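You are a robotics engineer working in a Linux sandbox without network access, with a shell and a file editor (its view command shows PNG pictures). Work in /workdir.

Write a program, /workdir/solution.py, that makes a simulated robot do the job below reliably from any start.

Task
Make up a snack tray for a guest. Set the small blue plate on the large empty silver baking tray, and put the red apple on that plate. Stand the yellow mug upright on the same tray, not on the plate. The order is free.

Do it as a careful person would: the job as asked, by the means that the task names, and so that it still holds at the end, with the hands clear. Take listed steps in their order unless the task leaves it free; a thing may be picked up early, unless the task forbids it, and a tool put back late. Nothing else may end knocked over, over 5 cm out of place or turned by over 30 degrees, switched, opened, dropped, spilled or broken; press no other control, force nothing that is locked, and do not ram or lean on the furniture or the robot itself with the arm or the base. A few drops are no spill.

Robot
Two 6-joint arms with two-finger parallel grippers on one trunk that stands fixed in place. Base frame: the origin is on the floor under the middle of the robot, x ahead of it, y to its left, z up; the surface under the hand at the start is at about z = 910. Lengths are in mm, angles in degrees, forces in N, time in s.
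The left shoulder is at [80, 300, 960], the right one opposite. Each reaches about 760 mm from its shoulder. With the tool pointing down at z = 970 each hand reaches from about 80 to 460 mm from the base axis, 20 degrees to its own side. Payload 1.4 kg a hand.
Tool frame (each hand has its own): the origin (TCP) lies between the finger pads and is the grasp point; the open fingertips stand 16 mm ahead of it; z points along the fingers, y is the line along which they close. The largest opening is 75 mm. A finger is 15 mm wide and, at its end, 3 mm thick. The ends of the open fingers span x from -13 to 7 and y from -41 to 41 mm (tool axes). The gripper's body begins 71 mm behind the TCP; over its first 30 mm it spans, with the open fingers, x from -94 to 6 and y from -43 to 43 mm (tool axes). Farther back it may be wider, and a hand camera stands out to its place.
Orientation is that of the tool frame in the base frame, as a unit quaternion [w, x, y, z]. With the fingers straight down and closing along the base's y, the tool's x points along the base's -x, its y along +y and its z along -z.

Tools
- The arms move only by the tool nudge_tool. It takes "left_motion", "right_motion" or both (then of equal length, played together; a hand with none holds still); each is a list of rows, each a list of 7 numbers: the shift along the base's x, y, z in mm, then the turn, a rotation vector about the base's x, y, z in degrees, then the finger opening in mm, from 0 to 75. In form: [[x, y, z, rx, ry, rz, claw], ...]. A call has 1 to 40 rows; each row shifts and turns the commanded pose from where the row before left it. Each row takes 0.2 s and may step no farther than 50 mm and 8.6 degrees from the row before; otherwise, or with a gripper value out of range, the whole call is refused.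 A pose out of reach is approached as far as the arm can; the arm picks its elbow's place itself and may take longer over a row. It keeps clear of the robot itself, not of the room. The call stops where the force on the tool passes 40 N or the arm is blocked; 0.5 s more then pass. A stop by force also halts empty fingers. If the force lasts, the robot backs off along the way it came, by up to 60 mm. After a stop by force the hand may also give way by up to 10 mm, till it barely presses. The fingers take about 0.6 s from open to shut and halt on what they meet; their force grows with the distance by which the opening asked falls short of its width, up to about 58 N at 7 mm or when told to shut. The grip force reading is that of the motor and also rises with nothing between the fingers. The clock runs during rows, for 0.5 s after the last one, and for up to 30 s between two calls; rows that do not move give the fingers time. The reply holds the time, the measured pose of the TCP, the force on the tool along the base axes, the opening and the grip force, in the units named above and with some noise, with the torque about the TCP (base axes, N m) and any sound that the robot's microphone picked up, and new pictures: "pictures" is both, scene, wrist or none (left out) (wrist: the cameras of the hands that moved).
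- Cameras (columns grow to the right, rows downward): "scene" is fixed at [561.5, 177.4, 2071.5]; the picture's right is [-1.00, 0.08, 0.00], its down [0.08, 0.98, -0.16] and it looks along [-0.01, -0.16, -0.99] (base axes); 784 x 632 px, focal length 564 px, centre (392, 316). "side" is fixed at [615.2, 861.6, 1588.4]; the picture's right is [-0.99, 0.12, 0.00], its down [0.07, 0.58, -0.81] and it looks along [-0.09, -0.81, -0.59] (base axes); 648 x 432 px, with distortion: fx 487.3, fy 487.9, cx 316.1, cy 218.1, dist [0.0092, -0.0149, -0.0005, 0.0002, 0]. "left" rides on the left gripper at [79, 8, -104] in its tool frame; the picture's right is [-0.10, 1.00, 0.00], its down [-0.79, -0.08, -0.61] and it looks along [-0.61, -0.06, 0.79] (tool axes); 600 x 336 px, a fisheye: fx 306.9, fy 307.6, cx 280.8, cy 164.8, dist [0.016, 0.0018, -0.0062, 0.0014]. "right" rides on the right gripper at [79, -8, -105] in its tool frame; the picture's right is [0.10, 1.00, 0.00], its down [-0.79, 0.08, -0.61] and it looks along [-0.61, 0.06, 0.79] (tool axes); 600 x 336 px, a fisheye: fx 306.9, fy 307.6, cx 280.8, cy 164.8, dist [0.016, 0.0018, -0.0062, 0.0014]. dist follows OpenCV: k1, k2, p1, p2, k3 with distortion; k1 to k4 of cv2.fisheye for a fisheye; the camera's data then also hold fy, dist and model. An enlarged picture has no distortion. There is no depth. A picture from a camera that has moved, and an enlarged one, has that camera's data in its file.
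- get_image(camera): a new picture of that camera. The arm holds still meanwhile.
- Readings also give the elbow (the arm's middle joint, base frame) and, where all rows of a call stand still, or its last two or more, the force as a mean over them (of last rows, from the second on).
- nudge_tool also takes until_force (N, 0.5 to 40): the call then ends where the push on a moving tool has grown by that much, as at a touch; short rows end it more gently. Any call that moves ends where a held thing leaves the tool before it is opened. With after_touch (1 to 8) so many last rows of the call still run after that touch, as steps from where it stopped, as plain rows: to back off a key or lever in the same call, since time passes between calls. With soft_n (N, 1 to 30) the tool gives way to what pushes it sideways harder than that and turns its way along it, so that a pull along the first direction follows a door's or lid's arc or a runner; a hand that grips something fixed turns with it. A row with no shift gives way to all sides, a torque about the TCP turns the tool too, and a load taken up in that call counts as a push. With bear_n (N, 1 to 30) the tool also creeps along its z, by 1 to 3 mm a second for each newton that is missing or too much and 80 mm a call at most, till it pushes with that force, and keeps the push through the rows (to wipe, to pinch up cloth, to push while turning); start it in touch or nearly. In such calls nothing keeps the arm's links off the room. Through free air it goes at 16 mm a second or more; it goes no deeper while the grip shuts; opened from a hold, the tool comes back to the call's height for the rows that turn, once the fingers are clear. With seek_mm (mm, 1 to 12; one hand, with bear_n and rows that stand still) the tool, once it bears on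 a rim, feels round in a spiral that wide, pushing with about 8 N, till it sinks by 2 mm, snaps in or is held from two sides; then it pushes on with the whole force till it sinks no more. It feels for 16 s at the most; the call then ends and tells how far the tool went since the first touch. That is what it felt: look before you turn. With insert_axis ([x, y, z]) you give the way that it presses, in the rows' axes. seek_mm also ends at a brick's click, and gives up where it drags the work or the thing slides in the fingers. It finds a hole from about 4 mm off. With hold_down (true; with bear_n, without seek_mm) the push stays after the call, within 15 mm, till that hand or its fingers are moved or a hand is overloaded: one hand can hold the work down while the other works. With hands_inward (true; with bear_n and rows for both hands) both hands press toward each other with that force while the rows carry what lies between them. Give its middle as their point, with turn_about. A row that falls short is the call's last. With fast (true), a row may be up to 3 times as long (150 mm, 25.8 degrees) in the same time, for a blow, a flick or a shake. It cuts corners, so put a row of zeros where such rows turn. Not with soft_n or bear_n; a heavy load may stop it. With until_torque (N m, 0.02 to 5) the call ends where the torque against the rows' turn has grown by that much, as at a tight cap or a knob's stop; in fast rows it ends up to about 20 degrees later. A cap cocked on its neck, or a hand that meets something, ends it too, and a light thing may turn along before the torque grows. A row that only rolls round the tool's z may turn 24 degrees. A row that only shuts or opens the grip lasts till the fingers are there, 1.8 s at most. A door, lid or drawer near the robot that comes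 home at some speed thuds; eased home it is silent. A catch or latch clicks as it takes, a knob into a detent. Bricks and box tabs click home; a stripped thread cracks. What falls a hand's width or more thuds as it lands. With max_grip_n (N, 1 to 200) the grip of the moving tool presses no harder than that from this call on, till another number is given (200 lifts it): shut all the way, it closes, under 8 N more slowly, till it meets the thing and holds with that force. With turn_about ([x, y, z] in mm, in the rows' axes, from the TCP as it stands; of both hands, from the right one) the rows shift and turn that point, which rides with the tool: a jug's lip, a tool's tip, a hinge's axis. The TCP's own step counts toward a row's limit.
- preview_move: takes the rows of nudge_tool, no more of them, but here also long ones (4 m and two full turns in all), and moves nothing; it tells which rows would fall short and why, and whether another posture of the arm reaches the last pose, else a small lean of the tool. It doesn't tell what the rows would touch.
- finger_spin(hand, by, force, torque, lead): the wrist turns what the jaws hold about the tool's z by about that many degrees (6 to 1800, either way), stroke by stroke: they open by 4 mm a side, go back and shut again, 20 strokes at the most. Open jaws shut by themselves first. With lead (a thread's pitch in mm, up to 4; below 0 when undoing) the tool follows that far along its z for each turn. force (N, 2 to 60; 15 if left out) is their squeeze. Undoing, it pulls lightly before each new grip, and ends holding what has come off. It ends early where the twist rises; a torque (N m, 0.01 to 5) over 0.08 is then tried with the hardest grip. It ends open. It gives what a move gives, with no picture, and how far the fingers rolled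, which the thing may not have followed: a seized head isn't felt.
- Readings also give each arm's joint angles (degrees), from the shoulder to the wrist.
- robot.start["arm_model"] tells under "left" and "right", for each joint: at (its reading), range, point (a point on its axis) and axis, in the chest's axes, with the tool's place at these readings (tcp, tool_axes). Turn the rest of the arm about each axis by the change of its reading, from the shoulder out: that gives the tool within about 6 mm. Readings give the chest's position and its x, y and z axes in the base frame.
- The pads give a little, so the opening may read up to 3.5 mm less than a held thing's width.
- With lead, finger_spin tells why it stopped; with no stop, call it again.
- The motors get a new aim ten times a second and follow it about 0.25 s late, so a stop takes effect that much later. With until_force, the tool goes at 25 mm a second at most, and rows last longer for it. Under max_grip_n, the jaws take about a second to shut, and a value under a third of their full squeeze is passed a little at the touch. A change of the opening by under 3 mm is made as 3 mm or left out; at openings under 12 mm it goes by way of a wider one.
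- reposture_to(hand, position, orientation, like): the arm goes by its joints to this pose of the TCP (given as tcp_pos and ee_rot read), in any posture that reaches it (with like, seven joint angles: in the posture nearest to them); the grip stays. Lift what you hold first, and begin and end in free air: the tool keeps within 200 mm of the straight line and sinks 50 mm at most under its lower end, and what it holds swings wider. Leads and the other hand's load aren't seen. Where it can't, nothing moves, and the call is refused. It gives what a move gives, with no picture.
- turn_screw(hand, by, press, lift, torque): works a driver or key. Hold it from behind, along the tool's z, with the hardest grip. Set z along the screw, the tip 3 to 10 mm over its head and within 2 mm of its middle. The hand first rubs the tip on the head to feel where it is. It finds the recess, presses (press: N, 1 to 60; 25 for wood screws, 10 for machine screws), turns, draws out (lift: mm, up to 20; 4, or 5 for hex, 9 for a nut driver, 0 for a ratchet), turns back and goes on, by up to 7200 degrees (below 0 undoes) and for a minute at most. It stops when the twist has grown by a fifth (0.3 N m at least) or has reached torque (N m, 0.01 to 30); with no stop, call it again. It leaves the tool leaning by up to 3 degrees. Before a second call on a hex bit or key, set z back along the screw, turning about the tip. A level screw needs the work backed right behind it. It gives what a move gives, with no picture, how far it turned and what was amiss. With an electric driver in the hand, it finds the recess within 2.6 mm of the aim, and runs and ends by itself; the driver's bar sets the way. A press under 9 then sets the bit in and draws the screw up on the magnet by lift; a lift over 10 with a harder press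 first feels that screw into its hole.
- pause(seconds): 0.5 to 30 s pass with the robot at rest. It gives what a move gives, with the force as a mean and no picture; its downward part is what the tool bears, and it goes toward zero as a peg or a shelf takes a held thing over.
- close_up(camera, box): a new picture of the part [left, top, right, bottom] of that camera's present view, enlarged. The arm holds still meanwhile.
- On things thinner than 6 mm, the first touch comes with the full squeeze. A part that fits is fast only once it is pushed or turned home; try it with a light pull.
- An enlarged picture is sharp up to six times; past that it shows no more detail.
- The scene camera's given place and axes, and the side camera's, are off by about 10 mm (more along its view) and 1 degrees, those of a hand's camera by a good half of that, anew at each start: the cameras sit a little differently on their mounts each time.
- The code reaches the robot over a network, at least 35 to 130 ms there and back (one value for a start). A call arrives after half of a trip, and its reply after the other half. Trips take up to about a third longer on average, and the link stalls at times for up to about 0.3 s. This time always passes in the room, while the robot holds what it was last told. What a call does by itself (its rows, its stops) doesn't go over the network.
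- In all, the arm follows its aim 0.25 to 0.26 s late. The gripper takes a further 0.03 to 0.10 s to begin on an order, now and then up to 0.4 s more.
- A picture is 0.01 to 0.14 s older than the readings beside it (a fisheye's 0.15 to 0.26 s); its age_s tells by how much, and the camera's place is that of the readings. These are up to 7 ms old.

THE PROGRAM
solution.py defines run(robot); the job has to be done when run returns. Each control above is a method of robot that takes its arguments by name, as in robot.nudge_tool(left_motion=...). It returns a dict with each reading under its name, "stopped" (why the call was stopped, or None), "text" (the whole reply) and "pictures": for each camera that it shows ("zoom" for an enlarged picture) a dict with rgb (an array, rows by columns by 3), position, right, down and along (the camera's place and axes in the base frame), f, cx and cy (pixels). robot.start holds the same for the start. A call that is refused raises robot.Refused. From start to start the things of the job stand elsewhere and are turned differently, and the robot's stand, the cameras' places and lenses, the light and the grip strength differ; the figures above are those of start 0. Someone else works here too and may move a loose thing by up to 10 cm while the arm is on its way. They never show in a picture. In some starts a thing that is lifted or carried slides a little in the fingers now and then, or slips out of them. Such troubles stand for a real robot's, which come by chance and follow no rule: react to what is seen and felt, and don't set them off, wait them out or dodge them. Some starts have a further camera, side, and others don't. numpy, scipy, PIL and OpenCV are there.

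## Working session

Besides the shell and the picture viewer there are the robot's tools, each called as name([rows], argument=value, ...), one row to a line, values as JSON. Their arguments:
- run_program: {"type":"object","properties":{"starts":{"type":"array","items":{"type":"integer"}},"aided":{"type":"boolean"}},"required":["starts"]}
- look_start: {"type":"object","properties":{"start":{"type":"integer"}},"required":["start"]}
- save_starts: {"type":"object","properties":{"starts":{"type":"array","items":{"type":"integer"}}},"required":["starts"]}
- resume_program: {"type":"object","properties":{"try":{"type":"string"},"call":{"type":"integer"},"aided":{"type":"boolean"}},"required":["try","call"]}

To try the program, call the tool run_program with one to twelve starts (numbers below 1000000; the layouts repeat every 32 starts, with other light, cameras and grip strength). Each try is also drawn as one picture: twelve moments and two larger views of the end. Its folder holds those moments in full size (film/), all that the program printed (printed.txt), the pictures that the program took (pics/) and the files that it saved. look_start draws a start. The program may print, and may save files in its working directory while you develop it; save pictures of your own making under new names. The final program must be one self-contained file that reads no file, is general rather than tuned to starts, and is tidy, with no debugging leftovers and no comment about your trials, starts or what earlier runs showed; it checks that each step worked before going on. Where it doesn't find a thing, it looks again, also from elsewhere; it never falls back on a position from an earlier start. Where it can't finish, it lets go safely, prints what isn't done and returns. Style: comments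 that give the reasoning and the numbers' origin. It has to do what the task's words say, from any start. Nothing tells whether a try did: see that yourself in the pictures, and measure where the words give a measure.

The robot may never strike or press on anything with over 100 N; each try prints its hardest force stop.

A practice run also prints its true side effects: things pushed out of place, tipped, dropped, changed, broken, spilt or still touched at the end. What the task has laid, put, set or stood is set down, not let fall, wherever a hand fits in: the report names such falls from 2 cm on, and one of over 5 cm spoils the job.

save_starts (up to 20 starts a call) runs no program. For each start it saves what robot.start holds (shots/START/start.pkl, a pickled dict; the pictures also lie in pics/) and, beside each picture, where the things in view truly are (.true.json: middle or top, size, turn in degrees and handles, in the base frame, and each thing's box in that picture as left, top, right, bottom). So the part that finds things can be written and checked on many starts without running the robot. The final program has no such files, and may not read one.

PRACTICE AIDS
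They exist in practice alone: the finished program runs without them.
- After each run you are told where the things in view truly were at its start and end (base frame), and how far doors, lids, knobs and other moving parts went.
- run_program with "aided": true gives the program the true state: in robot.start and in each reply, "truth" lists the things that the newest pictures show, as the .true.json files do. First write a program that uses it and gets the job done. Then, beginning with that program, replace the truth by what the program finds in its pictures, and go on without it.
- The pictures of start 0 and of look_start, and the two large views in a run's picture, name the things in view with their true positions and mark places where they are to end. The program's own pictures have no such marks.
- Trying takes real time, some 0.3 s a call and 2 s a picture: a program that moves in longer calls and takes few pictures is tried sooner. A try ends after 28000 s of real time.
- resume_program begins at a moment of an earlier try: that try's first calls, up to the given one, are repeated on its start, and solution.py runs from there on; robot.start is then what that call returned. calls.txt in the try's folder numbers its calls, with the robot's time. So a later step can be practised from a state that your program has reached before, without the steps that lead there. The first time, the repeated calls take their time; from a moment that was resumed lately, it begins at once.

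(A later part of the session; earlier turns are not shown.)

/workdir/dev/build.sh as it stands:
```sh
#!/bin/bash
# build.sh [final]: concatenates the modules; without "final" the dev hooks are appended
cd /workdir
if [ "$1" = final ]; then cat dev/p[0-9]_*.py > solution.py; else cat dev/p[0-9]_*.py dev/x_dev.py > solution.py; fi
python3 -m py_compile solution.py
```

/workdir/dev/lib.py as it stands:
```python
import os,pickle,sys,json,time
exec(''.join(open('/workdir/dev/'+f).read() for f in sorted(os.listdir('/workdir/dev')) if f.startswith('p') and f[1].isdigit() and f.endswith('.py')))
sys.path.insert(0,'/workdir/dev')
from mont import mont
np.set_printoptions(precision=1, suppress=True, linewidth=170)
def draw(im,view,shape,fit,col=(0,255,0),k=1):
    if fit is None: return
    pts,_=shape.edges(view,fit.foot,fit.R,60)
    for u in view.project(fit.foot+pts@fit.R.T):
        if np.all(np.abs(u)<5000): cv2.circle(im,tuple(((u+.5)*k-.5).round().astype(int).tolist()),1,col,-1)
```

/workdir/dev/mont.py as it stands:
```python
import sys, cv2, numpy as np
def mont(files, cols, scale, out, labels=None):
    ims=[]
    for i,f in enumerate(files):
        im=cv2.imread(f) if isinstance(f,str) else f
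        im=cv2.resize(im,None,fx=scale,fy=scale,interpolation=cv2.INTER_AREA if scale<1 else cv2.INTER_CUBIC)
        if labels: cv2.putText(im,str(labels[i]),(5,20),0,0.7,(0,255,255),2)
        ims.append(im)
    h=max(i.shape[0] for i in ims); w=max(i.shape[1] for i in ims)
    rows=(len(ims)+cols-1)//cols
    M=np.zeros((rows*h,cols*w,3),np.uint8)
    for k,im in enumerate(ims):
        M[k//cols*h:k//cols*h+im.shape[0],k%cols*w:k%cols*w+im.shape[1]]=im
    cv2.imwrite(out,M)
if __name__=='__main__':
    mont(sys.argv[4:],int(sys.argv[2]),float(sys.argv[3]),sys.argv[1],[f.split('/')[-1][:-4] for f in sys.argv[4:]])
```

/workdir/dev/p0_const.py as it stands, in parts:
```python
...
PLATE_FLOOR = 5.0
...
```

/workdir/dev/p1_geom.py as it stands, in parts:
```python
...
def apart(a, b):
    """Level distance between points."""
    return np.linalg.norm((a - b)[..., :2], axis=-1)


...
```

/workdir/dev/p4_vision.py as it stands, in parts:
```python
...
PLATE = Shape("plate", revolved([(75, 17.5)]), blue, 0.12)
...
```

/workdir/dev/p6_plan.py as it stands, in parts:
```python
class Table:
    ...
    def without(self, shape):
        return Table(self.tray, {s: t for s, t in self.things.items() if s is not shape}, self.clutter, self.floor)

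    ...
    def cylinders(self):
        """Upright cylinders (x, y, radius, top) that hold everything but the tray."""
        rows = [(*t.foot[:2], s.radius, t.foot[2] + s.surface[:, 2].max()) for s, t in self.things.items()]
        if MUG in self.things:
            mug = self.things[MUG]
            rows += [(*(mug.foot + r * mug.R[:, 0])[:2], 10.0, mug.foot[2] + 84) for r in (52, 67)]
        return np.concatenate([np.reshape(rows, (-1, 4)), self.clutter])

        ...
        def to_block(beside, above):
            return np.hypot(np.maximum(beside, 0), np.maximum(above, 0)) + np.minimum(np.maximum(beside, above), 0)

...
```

```bash
cd /workdir; cat dev/p6_plan.py dev/p7_job.py dev/t_plan.py
```

```text
class Table:
    """What stands on the worktop, as one camera sees it."""

    def __init__(self, tray, things, clutter, floor=TOP):
        self.tray, self.things, self.clutter, self.floor = tray, things, np.reshape(clutter, (-1, 4)), floor

    def shifted(self, offset):
        return Table(self.tray.shifted(offset), {s: t.shifted(offset) for s, t in self.things.items()},
                     self.clutter + [offset[0], offset[1], 0, offset[2]], self.floor + offset[2])

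    def without(self, shape):
        return Table(self.tray, {s: t for s, t in self.things.items() if s is not shape}, self.clutter, self.floor)

    def depth(self, points):
        """How far points lie inside the tray's outer edge."""
        return tray_depth((points - self.tray.foot) @ self.tray.R)

    def cylinders(self):
        """Upright cylinders (x, y, radius, top) that hold everything but the tray."""
        rows = [(*t.foot[:2], s.radius, t.foot[2] + s.surface[:, 2].max()) for s, t in self.things.items()]
        if MUG in self.things:
            mug = self.things[MUG]
            rows += [(*(mug.foot + r * mug.R[:, 0])[:2], 10.0, mug.foot[2] + 84) for r in (52, 67)]
        return np.concatenate([np.reshape(rows, (-1, 4)), self.clutter])

    def gap(self, points, floor=True):
        """Distance from each point to the nearest thing, the tray's rim or (with floor) the worktop."""

        def to_block(beside, above):
            return np.hypot(np.maximum(beside, 0), np.maximum(above, 0)) + np.minimum(np.maximum(beside, above), 0)

        flat = points.reshape(-1, 3)
        depth = self.depth(flat)
        gap = to_block(np.maximum(-depth, depth - TRAY_WALL), flat[:, 2] - self.floor - TRAY_SIZE[2])
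        if floor:
            gap = np.minimum(gap, flat[:, 2] - self.floor)
        for x, y, radius, top in self.cylinders():
            near = np.flatnonzero((flat[:, 2] < top + 60) & (np.abs(flat[:, 1] - y) < radius + 60))
            beside = np.hypot(flat[near, 0] - x, flat[near, 1] - y) - radius
            gap[near] = np.minimum(gap[near], to_block(beside, flat[near, 2] - top))
        return gap.reshape(points.shape[:-1])


class Load:
    """A thing in the hand: its foot and orientation in the tool frame."""

    def __init__(self, thing, p, R):
        self.shape, self.foot, self.axes = thing.shape, R.T @ (thing.foot - p), R.T @ thing.R

    def at(self, p, R):
        return Sighting(self.shape, p + R @ self.foot, R @ self.axes)

    def underside(self):
        """Points (tool frame) that would touch first when it is carried."""
        ring = heading(np.arange(0, 360, 30.0))
        points = np.concatenate([r * ring + h * UP for r, h in UNDERSIDES[self.shape]])
        if self.shape is MUG:
            points = np.concatenate([points, [(r + 5, 0, h - 5) for r, h in HANDLE[3:]]])
        return self.foot + points @ self.axes.T


# (radius, height) rings of each thing's lower side; the first is the ring it stands on.
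UNDERSIDES = {PLATE: [(45, 0), (60, 8), (75, 16)], APPLE: [(12, 0), (26, 10), (33, 28)], MUG: [(37, 0), (40, 45)]}


def shortfall(value, wanted):
    """Cost of having less than a wanted margin: 0 with all of it, 1 with none, steeply more below none."""
    return (np.maximum(wanted - value, 0) / wanted) ** 2 + 2.0 * np.maximum(-value, 0)


def clearance(arm, p, R, width, table, floor=True):
    """For each tool pose, the least distance from the hand, wrist and forearm to anything on the worktop."""
    middles, radii = hand_balls(width)
    hand = p[:, None] + middles @ R.transpose(0, 2, 1)
    elbow, pitch, _ = arm.linkage.joints(arm.linkage.solve(p, R)[0])
    forearm = elbow[:, None] + np.linspace(0, 1, 7)[:, None] * (pitch - elbow)[:, None]
    return np.minimum((table.gap(hand, floor) - radii).min(1), table.gap(forearm).min(1) - 40)


def cheapest(arm, p, R, way, cost, width, table, wanted, floor=True, keep=400):
    """Adds to each pose's cost its want of reach and of clearance, there and along `way`; sorts by the sum."""
    stations = [p + t * way for t in (0.0, 0.33, 0.66, 1.0)]
    cost = cost + 2 * shortfall(arm.linkage.solve(p, R)[1], 14) + shortfall(arm.linkage.solve(stations[-1], R)[1], 8)
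    order = np.argsort(cost)[:keep]
    gap = np.min([clearance(arm, s[order], R[order], width, table, floor) for s in stations], axis=0)
    cost = cost[order] + 3 * shortfall(gap, wanted)
    return order[np.argsort(cost)], np.sort(cost)


class Grasp:
    """A way to take a thing: the tool's pose and way back out, relative to the thing's foot and upright."""

    def __init__(self, offset, R, way, opening, cost):
        self.offset, self.R, self.way, self.opening, self.cost = offset, R, way, opening, cost

    def pose(self, thing, back=0.0):
        """Tool pose `back` mm before the grasp. A thing that stands flat shows the hand which way is truly up."""
        lean = turn(np.degrees(np.cross(UP, thing.R[:, 2])))
        return thing.foot + lean @ (self.offset + back * self.way), lean @ self.R


def way_out(shape, R):
    """Direction in which the hand leaves a thing: back along the fingers, from the mug's rim more upward."""
    return unit(UP - R[..., 2]) if shape is MUG else -R[..., 2]


def grasps(arm, thing, table):
    """Ways to take a thing, the best first; of those with about the same tilt only the best."""
    ahead = bearing(thing.foot - arm.linkage.foot)
    shape = thing.shape
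    if shape is PLATE:
        # The rim is a cone that slopes by 30 degrees: one finger goes under it at that slope, 18 mm deep and
        # 5 mm below it. The pads' middle is 5 mm off the TCP, and a rim that is held off its middle rolls.
        yaw, tilt, roll = combinations(ahead + np.arange(-70, 71, 7.0), [60.0], [-90.0, 90.0])
        R = tool_axes(yaw, tilt, roll)
        across = R[..., 1] * np.sign(R[:, 2:, 1])
        offset = -75 * heading(yaw) + 17 * UP + 3 * R[..., 2] + (OPENINGS[PLATE] / 2 - 5) * across + 5 * R[..., 0]
        cost, kind = ((yaw - ahead) / 70) ** 2, roll
    elif shape is MUG:
        # The mug is wider than the fingers open, so they pinch its wall where it runs along their tilt, with the
        # tips 24 mm below the rim. The inner finger's edges then meet the rim evenly on both sides.
        yaw, tilt, side = combinations(ahead + np.arange(-70, 71, 10.0), np.arange(10, 59, 4.0), [-1.0, 1.0])
        R = tool_axes(yaw, tilt, 0 * yaw)
        middle = 24 * (np.tan(np.radians(45 - tilt)) - np.tan(np.radians(tilt))) / 2
        offset = 38 * heading(yaw + 90 * side) + (92 - 24) * UP - 0.7 * middle[:, None] * heading(yaw) - 15 * R[..., 2]
        from_handle = np.abs(wrap(yaw + 90 * side - bearing(thing.R[:, 0])))
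        cost = ((yaw - ahead) / 100) ** 2 + ((tilt - 20) / 30) ** 2 + shortfall(from_handle - 35, 40)
        kind = 2 * tilt + side
    else:
        # The apple is 64 to 67 mm wide and the fingers open 75: they go round its middle. At a stretch the tips do.
        yaw, tilt, roll, reach = combinations(ahead + np.arange(-60, 61, 10.0), np.arange(16, 69, 3.0),
                                              np.arange(-50, 51, 10.0), [-3.0, 3.0, 8.0])
        R = tool_axes(yaw, tilt, roll)
        offset = 31 * UP + np.where(reach < 0, 6, 2)[:, None] * R[..., 0] - reach[:, None] * R[..., 2]
        cost = ((yaw - ahead) / 120) ** 2 + ((tilt - 25) / 80) ** 2 + (roll / 90) ** 2 + ((reach + 3) / 16) ** 2
        kind = tilt
    way = way_out(shape, R)
    order, cost = cheapest(arm, thing.foot + offset, R, LOOKS[shape][0] * way, cost, OPENINGS[shape],
                           table.without(shape), 14, floor=shape is not PLATE, keep=2500)
    firsts = np.sort(np.unique(kind[order], return_index=True)[1])
    return [Grasp(offset[order[k]], R[order[k]], way[order[k]], OPENINGS[shape], cost[k]) for k in firsts]


def tray_spots(table, least_depth):
    """Places on the tray's floor, 10 mm apart, at least so far inside its outer edge."""
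    x, y = combinations(np.arange(-190, 191, 10.0), np.arange(-130, 131, 10.0))
    spots = table.tray.foot + np.column_stack([x, y, np.full(x.size, TRAY_FLOOR)]) @ table.tray.R.T
    return spots[table.depth(spots) >= least_depth]


def mug_spot_cost(table, spots, plates, shoulder, apple_follows):
    """Cost of the mug at each spot (columns) with the plate at each of its places (rows)."""
    beside = apart(spots, plates[:, None]) - PLATE.radius - MUG.radius
    cost = (2 * shortfall(beside - 6, 30) + 2 * shortfall(table.depth(spots) - TRAY_WALL - MUG.radius - 4, 26)
            + (np.maximum(apart(spots, shoulder) - 470, 0) / 150) ** 2)
    if apple_follows:
        # The hand that brings the apple lies low over the 220 mm between the plate and its shoulder.
        toward = unit((shoulder - plates) * [1, 1, 0])[:, None]
        along = np.clip(((spots - plates[:, None]) * toward).sum(-1), 0, 220)
        aside = apart(spots, plates[:, None] + along[..., None] * toward)
        cost = cost + (np.maximum(110 - aside, 0) / 110) ** 2 * (1 + apart(plates, shoulder) ** 6 / 600.0 ** 6)[:, None]
    return cost


def spots_for(shape, table, shoulder, mug_first):
    """Places where a thing may be set down, and their costs; shoulder: that of the arm for the mug and apple."""
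    if shape is APPLE:
        # The plate's floor is flat for 45 mm round its middle, so the apple may stand a little toward the arm.
        plate = table.things[PLATE].foot
        off = np.array([0.0, 8.0, 16.0])
        return plate + PLATE_FLOOR * UP + off[:, None] * unit((shoulder - plate) * [1, 1, 0]), (off / 22) ** 2
    mug_spots = tray_spots(table, TRAY_WALL + MUG.radius + 6)
    if shape is MUG:
        spots = mug_spots
        cost = mug_spot_cost(table, spots, table.things[PLATE].foot[None], shoulder, mug_first)[0]
    else:
        spots = tray_spots(table, PLATE.radius + 14)
        cost = (1.5 * shortfall(table.depth(spots) - PLATE.radius - 10, 30)
                + (np.maximum(apart(spots, shoulder) - 560, 0) / 100) ** 2
                + mug_spot_cost(table, mug_spots, spots, shoulder, mug_first).min(1))
    for x, y, radius, _ in table.without(shape).without(PLATE).cylinders():
        cost = cost + 2 * shortfall(apart(spots, np.array([x, y, 0])) - radius - shape.radius - 5, 20)
    best = np.argsort(cost)[:40]
    return spots[best], cost[best]


def placing(arm, load, spots, spot_cost, table):
    """The best tool pose at which the load stands on one of the spots, and its cost."""
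    shape = load.shape
    # The tool's orientation with the load upright and the fingers pointing along the base's x.
    upright = load.axes.T
    upright = turn([0, 0, -bearing(upright[:, 2])]) @ upright
    # Leaning the load (its far side down) lifts the hand off the tray's rim; it rocks flat as it is let go.
    leans = {PLATE: [0.0, 3, 6, 9, 12], APPLE: [-12.0, -6, 0, 6, 12], MUG: [-4.0, 0, 4]}[shape]
    spot, swing, lean = combinations(np.arange(len(spots)), np.arange(-70, 71, 7.0), leans)
    yaw = bearing((spots[spot] - arm.linkage.foot).T) + swing
    R = turn(yaw[:, None] * UP) @ turn(lean[:, None] * [0, 1, 0]) @ upright
    rise = UNDERSIDES[shape][0][0] * np.sin(np.radians(np.abs(lean)))
    p = spots[spot] + rise[:, None] * UP - R @ load.foot
    cost = spot_cost[spot] + (swing / 110) ** 2 + (lean / {PLATE: 14, APPLE: 14, MUG: 5}[shape]) ** 2
    others = table.without(shape)
    if shape is MUG:
        handle = spots[spot] + 76 * R @ load.axes[:, 0]
        cost = cost + shortfall(table.depth(handle) + 15, 35)
        for x, y, radius, _ in others.cylinders():
            cost = cost + shortfall(apart(handle, np.array([x, y, 0])) - radius - 5, 20)
    order, cost = cheapest(arm, p, R, 50 * way_out(shape, R), cost, OPENINGS[shape], others,
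                           8 if shape is PLATE else 14, floor=shape is not PLATE)
    return (p[order[0]], R[order[0]]), cost[0]


def route(arm, goal, table, load=None):
    """The lowest way to a pose that clears the things on the worktop: up, across and down."""
    best = (-np.inf, None)
    for rise in range(0, 200, 10):
        level = min(arm.p[2], goal[0][2]) + rise
        a, b = (arm.linkage.nearest(p + (level - p[2]) * UP, R) if level > p[2] else (p, R) for p, R in (arm.pose, goal))
        if load is None:
            path = line(arm.pose, a, 35) + arm.by_joints(a, b, 45) + line(b, goal, 30)
        else:       # straight, so that the load stays upright and low
            path = line(arm.pose, a, 20) + [arm.linkage.nearest(*s) for s in line(a, b, 28)] + line(b, goal, 20)
        p, R = (np.array(x) for x in zip(arm.pose, *path))
        # The margins cover the arm's straying between readings; near its ends a way can't be clearer than they are.
        spare = clearance(arm, p, R, arm.width if load else max(arm.width, arm.opening), table) - (16 if load else 28)
        if load is not None:
            spare = np.minimum(spare, table.gap(p[:, None] + load.underside() @ R.transpose(0, 2, 1)).min(1) - 12)
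        excused = np.minimum(*(min(spare[k], 0) - 2 + 0.25 * np.linalg.norm(p - p[k], axis=1) for k in (0, -1)))
        worst = (spare - np.minimum(excused, 0)).min()
        if worst >= 0:
            return path
        if worst > best[0] + 1:
            best = (worst, path)
    return best[1]


OPENINGS = {PLATE: 20.0, MUG: 40.0, APPLE: OPEN}            # on the way to a thing and from it
HELD_WIDTHS = {PLATE: (1.5, 12.0), MUG: (1.5, 16.0), APPLE: (52.0, 72.0)}
LOOKS = {PLATE: (85, 40, 22), MUG: (80, 42), APPLE: (85, 48, 22)}     # mm before the grasp; the last is still clear of it
CARRY = 32.0        # height of a carried thing over where it stood: the tray's rim or the biscuits (18) and a margin


class Job:
    def __init__(self, robot):
        self.robot = robot
        self.left, self.right = Arm(robot, "left"), Arm(robot, "right")
        self.scene_rise = None
        self.table = None
        self.mug_first = False

    # Looking

    def scene(self):
        view = View(self.robot.get_image(camera="scene")["pictures"]["scene"])
        view.position[2] += self.scene_rise or 0.0
        return view

    def survey(self):
        view = self.scene()
        if self.scene_rise is None:
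            tray = find_tray(view, 6)
            if tray is None:
                raise Trouble("the tray is not to be seen")
            self.scene_rise = TOP - tray.foot[2]
            view.position[2] += self.scene_rise
        tray = find_tray(view)
        if tray is None:
            raise Trouble("the tray is not to be seen")
        table = Table(tray, {}, [])
        for shape in (PLATE, MUG, APPLE):
            thing = find(view, shape, grid(*AREA, TOP), FLAT)
            if thing is not None:
                table.things[shape] = self.on_its_support(view, thing, table)
        if MUG in table.things:
            table.things[MUG] = turned_to_handle(view, table.things[MUG])[0]
        known = [t for s, t in table.things.items() if s is not PLATE]
        self.table = Table(tray, table.things, find_clutter(view, known))

    def on_its_support(self, view, thing, table):
        z = TOP
        round_it = view.project(thing.foot + (thing.shape.radius + 12) * heading(np.arange(0, 360, 15.0)))
        if table.depth(thing.foot) > 0:
            z += TRAY_FLOOR
        elif np.median(sample(view.light, round_it)) < np.percentile(view.light, 70) - 0.9:
            z += BOARD
        if thing.shape is APPLE and PLATE in table.things and apart(thing.foot, table.things[PLATE].foot) < 60:
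            z = table.things[PLATE].foot[2] + PLATE_FLOOR
        foot = view.on_level(view.project(thing.foot), z)
        return fit_outline(view, Sighting(thing.shape, foot, thing.R), FLAT, (4, 3))

    def missing(self):
        table, things = self.table, self.table.things
        plate, mug, apple = (things.get(s) for s in (PLATE, MUG, APPLE))
        done = {
            PLATE: plate is not None and table.depth(plate.foot) > PLATE.radius + 2,
            APPLE: apple is not None and plate is not None and apart(apple.foot, plate.foot) < 50,
            MUG: mug is not None and table.depth(mug.foot) > MUG.radius + TRAY_WALL - 4
            and (plate is None or apart(mug.foot, plate.foot) > PLATE.radius + MUG.radius - 2),
        }
        return [shape for shape, ok in done.items() if not ok]

    def locate(self, arm, expected, within, held=False):
        """The thing as the hand's camera sees it within so many mm of where it is expected, or None."""
        view = arm.look()
        shape = expected.shape
        lean = 0 if shape is APPLE else 8 if held else 2.5
        freedom = [8, 8, 8, lean, lean, 0]
        seen = fit_outline(view, expected, freedom, (8, 5, 4, 3, 3)) if within < 30 else None
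        if seen is None or seen.matched < 0.6:
            places = grid(expected.foot - within, expected.foot + within, expected.foot[2])
            seen = find(view, shape, places, freedom, expected.R)
        return seen

    # Moving

    def seen_by(self, arm):
        return self.table.shifted(arm.offset)

    def park(self, arm):
        goal = arm.linkage.pose([30 if arm is self.left else -30, -35, 112, 70, 0, 0])
        if np.linalg.norm(arm.p - goal[0]) > 25:
            arm.follow(route(arm, goal, self.seen_by(arm)) if self.table else arm.by_joints(arm.pose, goal, 45))

    def prepare(self):
        for arm in (self.left, self.right):
            if arm.p[2] < 1010:
                arm.follow(line(arm.pose, (np.append(arm.p[:2], 1010.0), arm.R), 35))
            views = [View(self.robot.start["pictures"][arm.side]), arm.picture()]
            self.park(arm)
            arm.calibrate(views + [arm.picture()])

    def plan(self, arm, shape, table):
        thing = table.things[shape]
        spots = spots_for(shape, table, self.left.linkage.foot, self.mug_first)
        best = (np.inf, None)
        for grasp in grasps(arm, thing, table):
            if grasp.cost < best[0]:
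                cost = grasp.cost + placing(arm, Load(thing, *grasp.pose(thing)), *spots, table)[1]
                best = min(best, (cost, grasp), key=lambda option: option[0])
        return best[1]

    def pick(self, arm, shape):
        table = self.seen_by(arm)
        thing = table.things[shape]
        grasp = self.plan(arm, shape, table)
        first = LOOKS[shape][0]
        arm.opening = grasp.opening
        p, R = grasp.pose(thing, first)
        arm.follow(route(arm, arm.linkage.nearest(p + 15 * UP, R), table))
        seen = self.locate(arm, thing, 60)
        if seen is None:
            raise Trouble(f"the {shape.name} is not where it was")
        arm.offset = seen.foot - self.table.things[shape].foot
        for back in LOOKS[shape]:
            arm.settle(*grasp.pose(seen, back), within=4 if back == first else 1.5)
            last, seen = seen, self.locate(arm, seen, 20)
            if seen is None or apart(seen.foot, last.foot) > 18:
                raise Trouble(f"the {shape.name} has moved")
        arm.offset = seen.foot - self.table.things[shape].foot
        arm.settle(*grasp.pose(seen, LOOKS[shape][-1]))
        arm.settle(*grasp.pose(seen), step=12, tries=2)
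        load = Load(seen, *arm.pose)
        arm.grip(0.0, max_grip_n=30 if shape is APPLE else 200)
        self.check_grip(arm, shape)
        arm.relax()
        arm.settle(*arm.linkage.nearest(arm.p + CARRY * UP, arm.R), within=4, step=15, tries=4)
        return self.weigh_up(arm, load)

    def check_grip(self, arm, shape):
        low, high = HELD_WIDTHS[shape]
        if not low < arm.width < high:
            raise Trouble(f"the {shape.name} is not in the hand")

    def weigh_up(self, arm, load):
        self.check_grip(arm, load.shape)
        seen = self.locate(arm, load.at(*arm.pose), 20, held=True)
        return load if seen is None else Load(seen, *arm.pose)

    def place(self, arm, load):
        shape = load.shape
        table = self.seen_by(arm).without(shape)
        (p, R), _ = placing(arm, load, *spots_for(shape, table, self.left.linkage.foot, self.mug_first), table)
        above = arm.linkage.nearest(p + CARRY * UP, R)
        arm.follow(route(arm, above, table, load))
        arm.settle(*above, within=3)
        load = self.weigh_up(arm, load)
        (p, R), _ = placing(arm, load, *spots_for(shape, table, self.left.linkage.foot, self.mug_first), table)
        arm.settle(*arm.linkage.nearest(p + 22 * UP, R), within=3)
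        self.lower(arm, p, R)
        self.let_go(arm, shape)

    def lower(self, arm, p, R):
        z, stalled = arm.p[2], 0
        while stalled < 2:
            z -= 6
            if z < p[2] - 45:
                raise Trouble("nothing was felt under the load")
            before = arm.p[2]
            arm.follow([arm.linkage.nearest(np.append(p[:2], z), R)], learn=False)
            stalled = stalled + 1 if before - arm.p[2] < 1.8 and arm.p[2] < p[2] + 16 else 0
        arm.relax()

    def let_go(self, arm, shape):
        arm.grip(OPENINGS[shape])
        way = way_out(shape, arm.R)
        if shape is PLATE:
            arm.follow(line(arm.pose, (arm.p + 24 * unit(way * [1, 1, 0.75]), arm.R), 10))
        arm.follow(line(arm.pose, arm.linkage.nearest(arm.p + 60 * way, arm.R), 15))

    def work(self):
        self.prepare()
        for _ in range(8):
            self.survey()
            missing = self.missing()
            if not missing:
                return []
            if APPLE in missing and MUG in missing and APPLE in self.table.things:
                table = self.seen_by(self.left)
                costs = [grasps(self.left, table.things[APPLE], t)[0].cost for t in (table, table.without(MUG))]
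                self.mug_first = costs[0] > costs[1] + 0.4
            else:
                self.mug_first = False
            shape = PLATE if PLATE in missing else MUG if self.mug_first or APPLE not in missing else APPLE
            arm = self.right if shape is PLATE else self.left
            try:
                if shape not in self.table.things:
                    raise Trouble(f"the {shape.name} is not to be seen")
                self.place(arm, self.pick(arm, shape))
            except Trouble as trouble:
                print(trouble)
                self.let_go(arm, shape)
            self.park(arm)
        return missing


FLAT = [10, 10, 0, 0, 0, 0]


def run(robot):
    missing = Job(robot).work()
    print("Not done: " + ", ".join(shape.name for shape in missing) if missing else "The snack tray is made up.")
exec(open('dev/lib.py').read())
class Rb: pass
def table_of(s):
    th={t['name']:t for t in json.load(open(f'shots/{s}/pics/000_scene.true.json'))['things']}
    def S(shape,n,z):
        t=th[n]; c=np.array([*t['centre'][:2],z])
        if shape is MUG: c=c-18*heading(t['yaw'])
        return Sighting(shape,c,turn([0,0,t['yaw']]))
    g=th['granite worktop saver']['centre']; lx,ly=g[0]+198,g[1]+770
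    cl=[(lx+d,ly,22,956) for d in (-30,-10,10,30)]+[(g[0]+85,g[1]+135,33,942)]
    return Table(S(TRAY,'baking tray',910),{PLATE:S(PLATE,'small plate',924),MUG:S(MUG,'mug',910),APPLE:S(APPLE,'eating apple',910)},cl)
tl=lambda R: np.degrees(np.arccos(-R[2,2])).round()
for s in map(int,sys.argv[1:]):
    rb=Rb(); rb.start=pickle.load(open(f'shots/{s}/start.pkl','rb')); job=Job(rb); table=table_of(s); t0=time.time()
    costs=[grasps(job.left,table.things[APPLE],t)[0].cost for t in (table,table.without(MUG))]
    job.mug_first=costs[0]>costs[1]+0.4; o=f'{s} {"M" if job.mug_first else "A"}'
    for shape in ([PLATE,MUG,APPLE] if job.mug_first else [PLATE,APPLE,MUG]):
        arm=job.right if shape is PLATE else job.left; th=table.things[shape]
        g=job.plan(arm,shape,table); p,R=g.pose(th); load=Load(th,p,R)
        gap=clearance(arm,p[None],R[None],g.opening,table.without(shape),shape is not PLATE)[0]; room=arm.linkage.solve(p,R)[1]
        (p2,R2),c=placing(arm,load,*spots_for(shape,table,job.left.linkage.foot,job.mug_first),table)
        gap2=clearance(arm,p2[None],R2[None],g.opening,table.without(shape),shape is not PLATE)[0]; room2=arm.linkage.solve(p2,R2)[1]
        new=load.at(p2,R2); table.things[shape]=Sighting(shape,new.foot,turn([0,0,bearing(new.R[:,0])]))
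        o+=f' | {shape.name[0]} c{g.cost:.1f} t{tl(R):.0f} g{gap:.0f} r{room:.0f} > c{c:.1f} t{tl(R2):.0f} g{gap2:.0f} r{room2:.0f} d{table.depth(new.foot)-shape.radius:.0f}'
    print(o,f"sep{apart(table.things[MUG].foot,table.things[PLATE].foot)-115:.0f} {time.time()-t0:.0f}s",flush=True)
```

```bash
cd /workdir; python3 - <<'E'
import re
s=open('dev/p6_plan.py').read()
s=s.replace('''        rows = [(*t.foot[:2], s.radius, t.foot[2] + s.surface[:, 2].max()) for s, t in self.things.items()]
''','''        rows = [(*t.foot[:2], s.radius, t.foot[2] + s.surface[:, 2].max()) for s, t in self.things.items()]
''')
s=s.replace('''        for x, y, radius, top in self.cylinders():
            near = np.flatnonzero((flat[:, 2] < top + 60)''','''        if PLATE in self.things:
            plate = self.things[PLATE].foot
            out = apart(flat, plate)
            top = plate[2] + np.interp(out, [45, 75], [PLATE_FLOOR, 18])
            gap = np.minimum(gap, to_block(out - PLATE.radius, flat[:, 2] - top))
        for x, y, radius, top in self.without(PLATE).cylinders():
            near = np.flatnonzero((flat[:, 2] < top + 60)''')
s=s.replace("APPLE: [-12.0, -6, 0, 6, 12]","APPLE: [-18.0, -12, -6, 0, 6, 12, 18]")
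open('dev/p6_plan.py','w').write(s)
E
python3 dev/t_plan.py 0 2 9 16 21 24 14; dev/build.sh
```

```text
0 A | p c0.0 t60 g114 r32 > c0.5 t60 g16 r30 d40 | a c0.9 t46 g8 r43 > c0.1 t46 g12 r24 d82 | m c0.1 t30 g65 r40 > c0.2 t30 g53 r24 d45 sep33 2s
2 A | p c0.0 t60 g114 r32 > c0.3 t60 g15 r31 d40 | a c0.3 t52 g16 r19 > c0.0 t52 g17 r48 d82 | m c0.1 t30 g65 r41 > c0.2 t30 g57 r25 d45 sep33 1s
9 A | p c0.0 t60 g114 r25 > c0.0 t60 g16 r30 d40 | a c12.3 t64 g-1 r10 > c2.6 t52 g3 r67 d82 | m c0.1 t30 g65 r33 > c0.0 t30 g62 r34 d45 sep37 1s
16 A | p c0.0 t60 g45 r22 > c2.3 t60 g17 r31 d40 | a c1.6 t58 g6 r15 > c0.6 t58 g9 r11 d77 | m c0.3 t34 g65 r39 > c0.8 t34 g49 r21 d35 sep31 2s
21 A | p c0.0 t60 g114 r24 > c0.0 t60 g10 r31 d50 | a c0.8 t55 g9 r18 > c0.0 t55 g16 r72 d92 | m c0.0 t22 g66 r28 > c0.0 t22 g68 r29 d55 sep45 1s
24 A | p c0.0 t60 g114 r20 > c0.5 t60 g15 r30 d40 | a c0.7 t55 g12 r13 > c0.0 t55 g19 r48 d82 | m c0.1 t30 g65 r42 > c0.3 t30 g54 r25 d45 sep28 2s
14 A | p c0.0 t60 g114 r32 > c2.6 t60 g17 r30 d40 | a c0.3 t52 g16 r55 > c0.9 t58 g9 r13 d78 | m c0.4 t38 g64 r48 > c0.8 t38 g50 r29 d35 sep31 2s
```

View /workdir/start0/pics/000_scene.png

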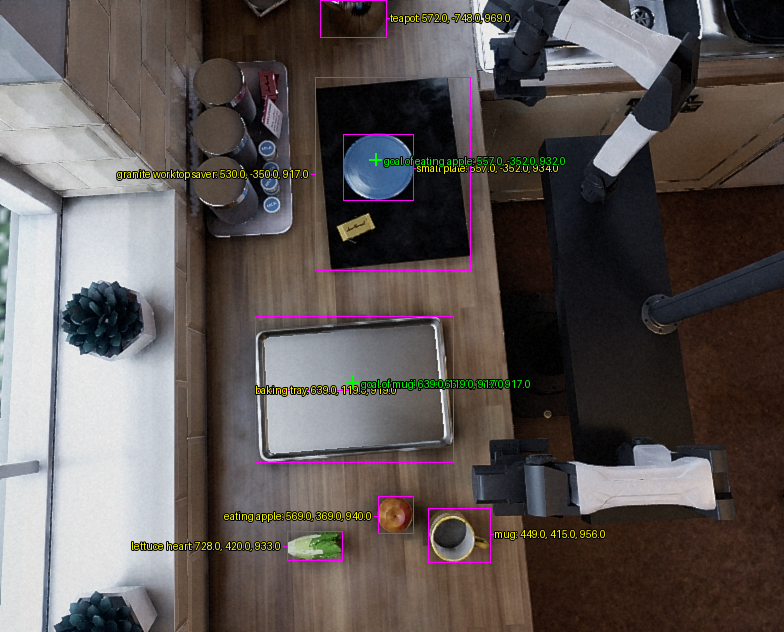

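run_program(starts=[0], aided=true)

```text
start 0: the program ran to its end; ended at 136 s after 102 calls; force stops 0; side effects: none; picture: runs/006_start0/film.png
truly, at the start (base frame, mm): small plate middle [557.0, -352.0, 934.0], turned -14.0 degrees; baking tray middle [639.0, 119.0, 919.0], turned -179.0 degrees; eating apple middle [569.0, 369.0, 940.0], turned -100.0 degrees; mug middle [449.0, 415.0, 956.0], turned 161.0 degrees; granite worktop saver middle [530.0, -350.0, 917.0], turned -178.0 degrees; teapot lid middle [578.0, -745.0, 1037.0], turned -180.0 degrees; lettuce heart middle [728.0, 420.0, 933.0], turned -180.0 degrees; teapot middle [572.0, -748.0, 969.0], turned -152.0 degrees
truly, at the end (base frame, mm): small plate middle [671.0, 138.0, 924.0], turned 24.0 degrees; baking tray middle [639.0, 119.0, 919.0], turned -179.0 degrees; eating apple middle [665.0, 147.0, 949.0], turned -171.0 degrees; mug middle [513.0, 185.0, 960.0], turned 126.0 degrees; granite worktop saver middle [530.0, -350.0, 917.0], turned -178.0 degrees
The snack tray is made up.
```

```bash
cd /workdir; cat runs/006_start0/log.txt; ls runs/006_start0 runs/006_start0/film
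```

```text
4 cal left 0.8 [  87.6   12.3 -114.2]
8 cal right 0.7 [  85.1   -4.3 -107.1]
8 v0 SURVEY tray [639.7 127.7 910. ] 1 m0.83 | plate [ 552.1 -336.   924. ] m1.00 | mug [468.4 421.1 910. ] m0.72 h160 | apple [572.4 378.7 910. ] m1.00 clutter 129
8 PLAN plate mug_first False cost 0.0 tilt 60.0 yaw -4 y [-0.5  0.  -0.9]
17    move 19 to [ 408.6 -330.5 1001.3] tilt 60.0 err [ 1.2  1.6 -3.6] zmax 1063.0
18  v1 locate plate [ 543.7 -361.3  916.5] d [ -8.4 -25.3  -7.5] up [2.9 0.9] m0.93 v0.64 tool [ 23.4 -14.6 150.1] T[ 557. -352.  934.] tilt0 yaw-14
19    settle [ 403.6 -354.8  986. ] err [0.6 1.5 1.1] [ 0.5 -0.4  0.2] sag [-0.2 -0.2  0.1  0.2 -0.1 -0.3]
20  v2 locate plate [ 545.3 -368.6  913.6] d [ 1.5 -7.3 -2.9] up [3.3 4. ] m0.77 v0.73 tool [  3.4 -29.5 150.5] T[ 557. -352.  934.] tilt0 yaw-14
22    settle [ 443.1 -362.9  959.1] err [1.1 0.3 0.6] [-0.2 -0.4  0.4] sag [-0.2 -0.3 -0.3  0.1  0.1  0. ]
22  v3 locate plate [ 556.4 -359.1  912.9] d [11.2  9.4 -0.7] up [0.2 0.6] m0.84 v0.81 tool [-12.7 -35.2 109.6] T[ 557. -352.  934.] tilt0 yaw-14
24    settle [ 467.5 -357.3  944.1] err [-1.1 -0.1 -0.2] [ 0.2  0.5 -0.1] sag [-0.2  0.  -0.1 -0.9  0.1 -0.2]
24  v4 locate plate [ 557.5 -355.7  913.9] d [1.1 3.5 1. ] up [ 0.  -0.9] m0.66 v0.79 tool [ -8.3 -35.7  84.4] T[ 557. -352.  934.] tilt0 yaw-14
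26    settle [ 468.4 -354.6  944.8] err [0.7 0.  0.5] [ 0.1 -0.3  0. ] sag [-0.1 -0.2 -0.1  0.  -0.1  0.1]
27    settle [ 487.4 -355.9  933.8] err [-1.  -0.5  0.3] [ 0.1 -0.  -0.1] sag [-0.   0.  -0.3 -0.  -0.1  0. ]
28    grip 0.0 3.3 58.0 [ 488.4 -356.9  936.3]
31    settle [ 488.5 -355.8  968.5] err [-1.7  0.  -2.2] [-0.   0.7 -0. ] sag [-0.1 -0.6 -1.  -2.7  0.  -0.1]
32  v5 locate plate [ 552.1 -354.   947.3] d [-5.9  1.2  1.1] up [-2.6  1.8] m0.67 v0.63 tool [ -7.1 -30.7  56.3] T[ 556. -356.  967.] tilt7 yaw-17
38    move 28 to [615.9  86.5 955.8] tilt 57.0 err [1.3 0.8 3.3] zmax 986.0
39    settle [615.9  86.5 955.8] err [ 0.5 -0.5 -2.3] [ 0.3 -0.3 -0. ] sag [ 0.1 -0.7 -0.9 -2.2 -0.3 -0.4]
40  v6 locate plate [664.2 129.  931.8] d [-1.3  1.1 -0.3] up [ 4.3 -3.5] m0.91 v0.61 tool [ -7.  -30.8  56.5] T[669. 133. 946.] tilt7 yaw21
43    settle [617.8  84.  944.2] err [-0.   0.6 -0.6] [ 0.4 -0.   0.3] sag [ 0.1 -1.5 -0.8 -2.5 -0.6 -0.4]
43   LOWER to [617.8  84.  922.2] tilt 59.0 yaw 35
44      down 937.6 [618.2  85.9 945.7] [-2.3, -2.6, -0.5]
44      down 931.6 [618.8  84.7 943.5] [-0.5, -0.7, 1.0]
45      down 925.6 [618.3  84.4 936.4] [-1.1, -1.1, 1.5]
46      down 919.6 [619.   84.9 930.1] [-0.7, -0.5, 1.1]
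47      down 913.6 [619.4  85.5 928.6] [0.5, 0.4, 1.6]
48      down 907.6 [620.8  86.2 927.7] [-1.4, -0.9, 1.1]
50    grip 20.0 20.4 0.1 [620.2  87.2 927.8]
59    move 26 to [ 222.8 -393.9 1064.2] tilt 34.0 err [-0.4  2.4  2.8] zmax 1065.0
59 v7 SURVEY tray [639.6 127.6 910. ] 1 m0.79 | plate [669.1 146.9 912. ] m0.96 | mug [468.1 420.9 910. ] m0.73 h160 | apple [572.5 378.5 910. ] m1.00 clutter 130
59 PLAN apple mug_first False cost 0.46 tilt 46.0 yaw 59 y [-0.8  0.6  0.1]
67    move 12 to [ 538.6  323.5 1015.7] tilt 46.0 err [0.9 0.1 2.7] zmax 1088.0
68  v8 locate apple [572.9 365.7 913.4] d [  0.4 -12.8   3.4] up [-0. -0.] m0.84 v1.00 tool [15.7 -9.1 90.4] T[569. 369. 940.] tilt0 yaw-100
69    settle [ 539.   310.6 1004.1] err [-0.1  0.1 -2.2] [0.  0.  0.3] sag [-0.   0.1  0.4 -0.3  0.2  0.4]
70  v9 locate apple [571.6 366.  911.8] d [-1.3  0.3 -1.6] up [-0. -0.] m0.81 v1.00 tool [-2.3  0.5 87.8] T[569. 369. 940.] tilt0 yaw-100
71    settle [551.5 333.7 976.8] err [-0.9  0.7  0.5] [0.3 0.1 0. ] sag [ 0.   0.2  0.1 -0.3 -0.1  0.3]
72  v10 locate apple [570.9 369.8 911.7] d [-0.7  3.8 -0.1] up [-0. -0.] m0.77 v1.00 tool [-2.3  1.1 54.1] T[569. 369. 940.] tilt0 yaw-100
74    settle [560.6 353.5 958.6] err [2.  0.3 0.6] [ 0.1 -0.4 -0.4] sag [ 0.  -0.2 -0.4  0.4 -0.  -0.2]
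75  v11 locate apple [573.9 374.9 908.5] d [ 2.9  5.1 -3.1] up [-0. -0.] m0.74 v1.00 tool [-1.5  1.9 31.5] T[569. 369. 940.] tilt0 yaw-100
77    settle [563.5 358.5 955.5] err [ 0.8  0.7 -0.6] [ 0.1 -0.3 -0.1] sag [ 0.   0.1 -0.2  0.1 -0.2 -0.1]
79    settle [571.7 372.1 940.2] err [2.3 0.5 1.4] [-0.2 -0.4  0.2] sag [-0.  -0.1  0.5 -0.5 -0.1  0.2]
81    grip 0.0 64.2 28.7 [575.  372.8 941.9]
84    settle [575.4 372.  974.5] err [ 0.3 -1.5 -1. ] [-0.1  0.2  0. ] sag [ 0.1 -0.1 -0.8 -0.4  0.2  0.2]
84  v12 locate apple [575.4 368.5 941.9] d [-0.1 -4.2  1.5] up [-0. -0.] m0.76 v0.66 tool [ 2.2 -1.1 -0.1] T[573. 367. 971.] tilt0 yaw-99
88    move 13 to [672.3 143.5 979.1] tilt 48.0 err [-0.7  1.9 -1.8] zmax 979.0
88    settle [672.3 143.5 979.1] err [-0.7  1.9 -1.8] [0.3 0.1 0.2] sag [ 0.   0.4 -2.   0.2 -0.1  0.1]
88  v13 locate apple [679.4 140.5 947.6] d [ 8.7 -4.5  1.9] up [-1.8  0.2] m0.79 v0.68 tool [-5.4 -2.2  6.1] T[669. 148. 969.] tilt1 yaw-171
90    settle [663.6 148.2 968.2] err [-0.   0.   0.7] [ 0.3 -0.   0.1] sag [ 0.  -1.4  0.3 -1.4 -0.1  0. ]
90   LOWER to [663.6 148.2 946.2] tilt 46.0 yaw -14
91      down 962.9 [663.  149.  964.2] [15.1, -4.4, 2.7]
92      down 956.9 [663.6 147.7 957.6] [-8.0, 2.5, -4.1]
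93      down 950.9 [667.7 147.2 957.5] [9.3, -3.1, 3.0]
93      down 944.9 [668.4 147.3 957.2] [8.9, -2.5, 4.4]
95    grip 75.0 75.0 0.1 [668.3 147.6 957.1]
101    move 16 to [ 222.8  393.9 1064.2] tilt 34.0 err [-0.3 -0.5  4.9] zmax 1085.0
101 v14 SURVEY tray [639.7 127.8 910. ] 1 m0.84 | plate [669.8 147.1 912. ] m0.96 | mug [468.1 421.3 910. ] m0.77 h160 | apple [665.2 155.6 917. ] m1.00 clutter 129
101 PLAN mug mug_first False cost 0.04 tilt 26.0 yaw 16 y [-0.3  1.   0. ]
106  v15 locate mug [473.1 407.7 912.1] d [ 3.6 -9.9  3.5] up [-1.7  1.3] m0.89 v0.84 tool [ 31.6  27.1 119.2] T[466.  409.1 956. ] tilt0 yaw161
107    settle [ 456.4  368.3 1072. ] err [ 0.3 -0.2 -0.4] [-0.  -0.1 -0.2] sag [-0.1 -0.  -0.2  0.2  0.1 -0.1]
108  v16 locate mug [475.5 407.3 911.9] d [ 2.4 -0.4 -0.1] up [-2.7  1.5] m0.90 v0.86 tool [ 27.8  38.2 113. ] T[466.  409.1 956. ] tilt0 yaw161
109    settle [ 466.   369.8 1035. ] err [0.4 0.4 0.5] [0.1 0.2 0.1] sag [-0.1 -0.3  0.3 -0.2 -0.1 -0.1]
110  v17 locate mug [474.8 409.1 911.7] d [-0.6  1.8 -0.2] up [-3.2  1.6] m0.88 v0.83 tool [21.4 39.7 75.9] T[466.  409.1 956. ] tilt0 yaw161
111    settle [ 464.2  371.8 1034.8] err [-0.7 -0.2 -0.9] [-0.1  0.2 -0.1] sag [-0.1 -0.3  0.2 -0.3  0.  -0.2]
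113    settle [475.6 373.3 994.4] err [-0.9 -0.2 -0.8] [-0.1  0.1  0. ] sag [-0.1  0.2 -0.2  0.  -0.  -0.1]
114    grip 0.0 7.8 58.1 [474.6 373.3 993.5]
118    settle [ 474.6  373.5 1025.8] err [ 0.6 -0.7 -1.9] [-0.4  0.4  0. ] sag [ 0.1 -1.2 -0.8 -1.   0.3  0.3]
118  v18 locate mug [470.4 408.9 943.3] d [-4.4  0.9  1.6] up [-1.3 -0.2] m0.77 v0.69 tool [12.  37.9 31.5] T[466.  405.1 986. ] tilt2 yaw161
122    move 12 to [ 526.   129.4 1026.4] tilt 28.0 err [-0.8 -1.5  4.9] zmax 1026.0
122    settle [ 526.   129.4 1026.4] err [ 1.2  0.4 -0.3] [-0.1 -0.  -0. ] sag [-0.  -0.7 -0.8 -0.6  0.8  0.3]
123  v19 locate mug [546.2 162.4 943.2] d [ 9.  -2.2 -2.1] up [-1.9  1.5] m0.71 v0.73 tool [ 6.1 38.2 36.6] T[534.7 167.3 989. ] tilt3 yaw135
125    settle [ 514.6  132.6 1018.1] err [ 0.6  0.6 -0.9] [0.2 0.1 0.1] sag [ 0.  -1.8  0.  -1.1  0.5  0.3]
125   LOWER to [514.6 132.6 996.1] tilt 25.0 yaw -23
126      down 1011.2 [ 512.8  133.1 1012.5] [10.3, -3.8, 2.2]
127      down 1005.2 [ 513.   132.4 1001.2] [9.5, -4.4, 0.6]
128      down 999.2 [ 513.3  133.2 1000.9] [12.4, -5.6, 2.7]
128      down 993.2 [512.7 133.3 999.9] [8.9, -3.0, 2.6]
131    grip 40.0 39.9 0.1 [ 511.6  132.3 1000.7]
136    move 13 to [ 222.8  393.9 1064.2] tilt 33.0 err [-0.8  1.7  3. ] zmax 1116.0
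136 v20 SURVEY tray [639.5 127.8 910. ] 1 m0.84 | plate [670.2 146.9 912. ] m0.97 | mug [521.8 180.3 912. ] m0.67 h125 | apple [665.9 155.6 917. ] m1.00 clutter 128
runs/006_start0:
calls.txt
film
film.png
log.pkl
log.txt
pics
printed.txt
solution.py
v00_scene.jpg
v01_plate.jpg
v02_plate.jpg
v03_plate.jpg
v04_plate.jpg
v05_plate.jpg
v06_plate.jpg
v07_scene.jpg
v08_apple.jpg
v09_apple.jpg
v10_apple.jpg
v11_apple.jpg
v12_apple.jpg
v13_apple.jpg
v14_scene.jpg
v15_mug.jpg
v16_mug.jpg
v17_mug.jpg
v18_mug.jpg
v19_mug.jpg
v20_scene.jpg

runs/006_start0/film:
00_0s.png
01_8s.png
02_28s.png
03_44s.png
04_59s.png
05_67s.png
06_83s.png
07_94s.png
08_101s.png
09_113s.png
10_136s.png
11_136s.png
```

View /workdir/runs/006_start0/film.png

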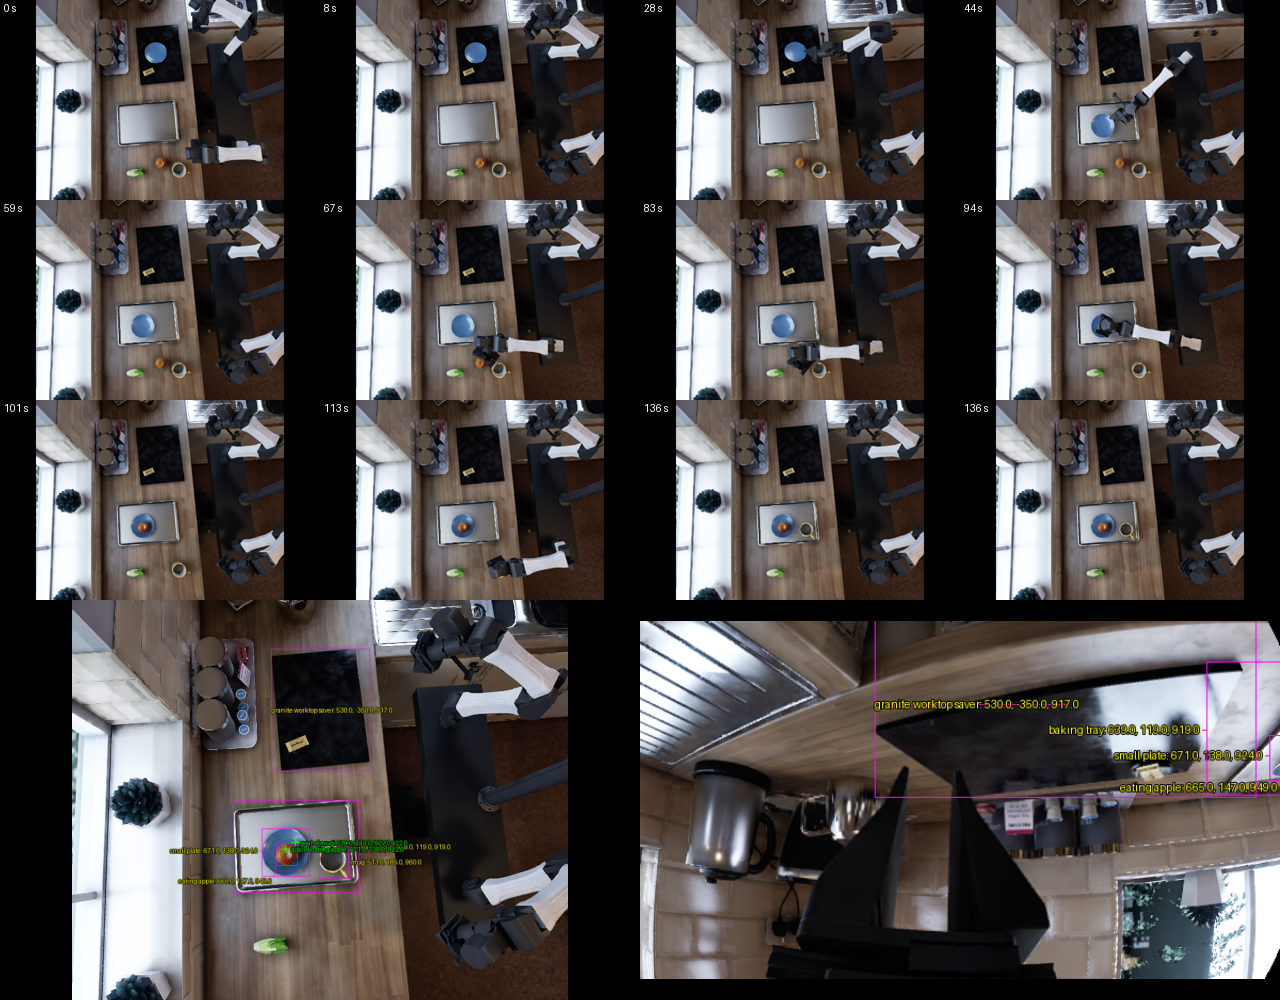

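```bash
cd /workdir; R=runs/006_start0; python3 dev/mont.py view/a.png 3 0.9 $R/v0[1-6]*.jpg $R/v08* $R/v1[0-3]* $R/v1[5-9]*; sed -n 1,12p $R/calls.txt | cut -c1-200
```

```text
1 0.8 s nudge_tool
2 3.0 s nudge_tool
3 3.8 s nudge_tool
4 4.7 s nudge_tool
5 6.9 s nudge_tool
6 7.7 s nudge_tool
7 7.9 s get_image
8 16.7 s nudge_tool
9 17.5 s nudge_tool
10 18.7 s nudge_tool
11 19.5 s nudge_tool
12 20.9 s nudge_tool
```

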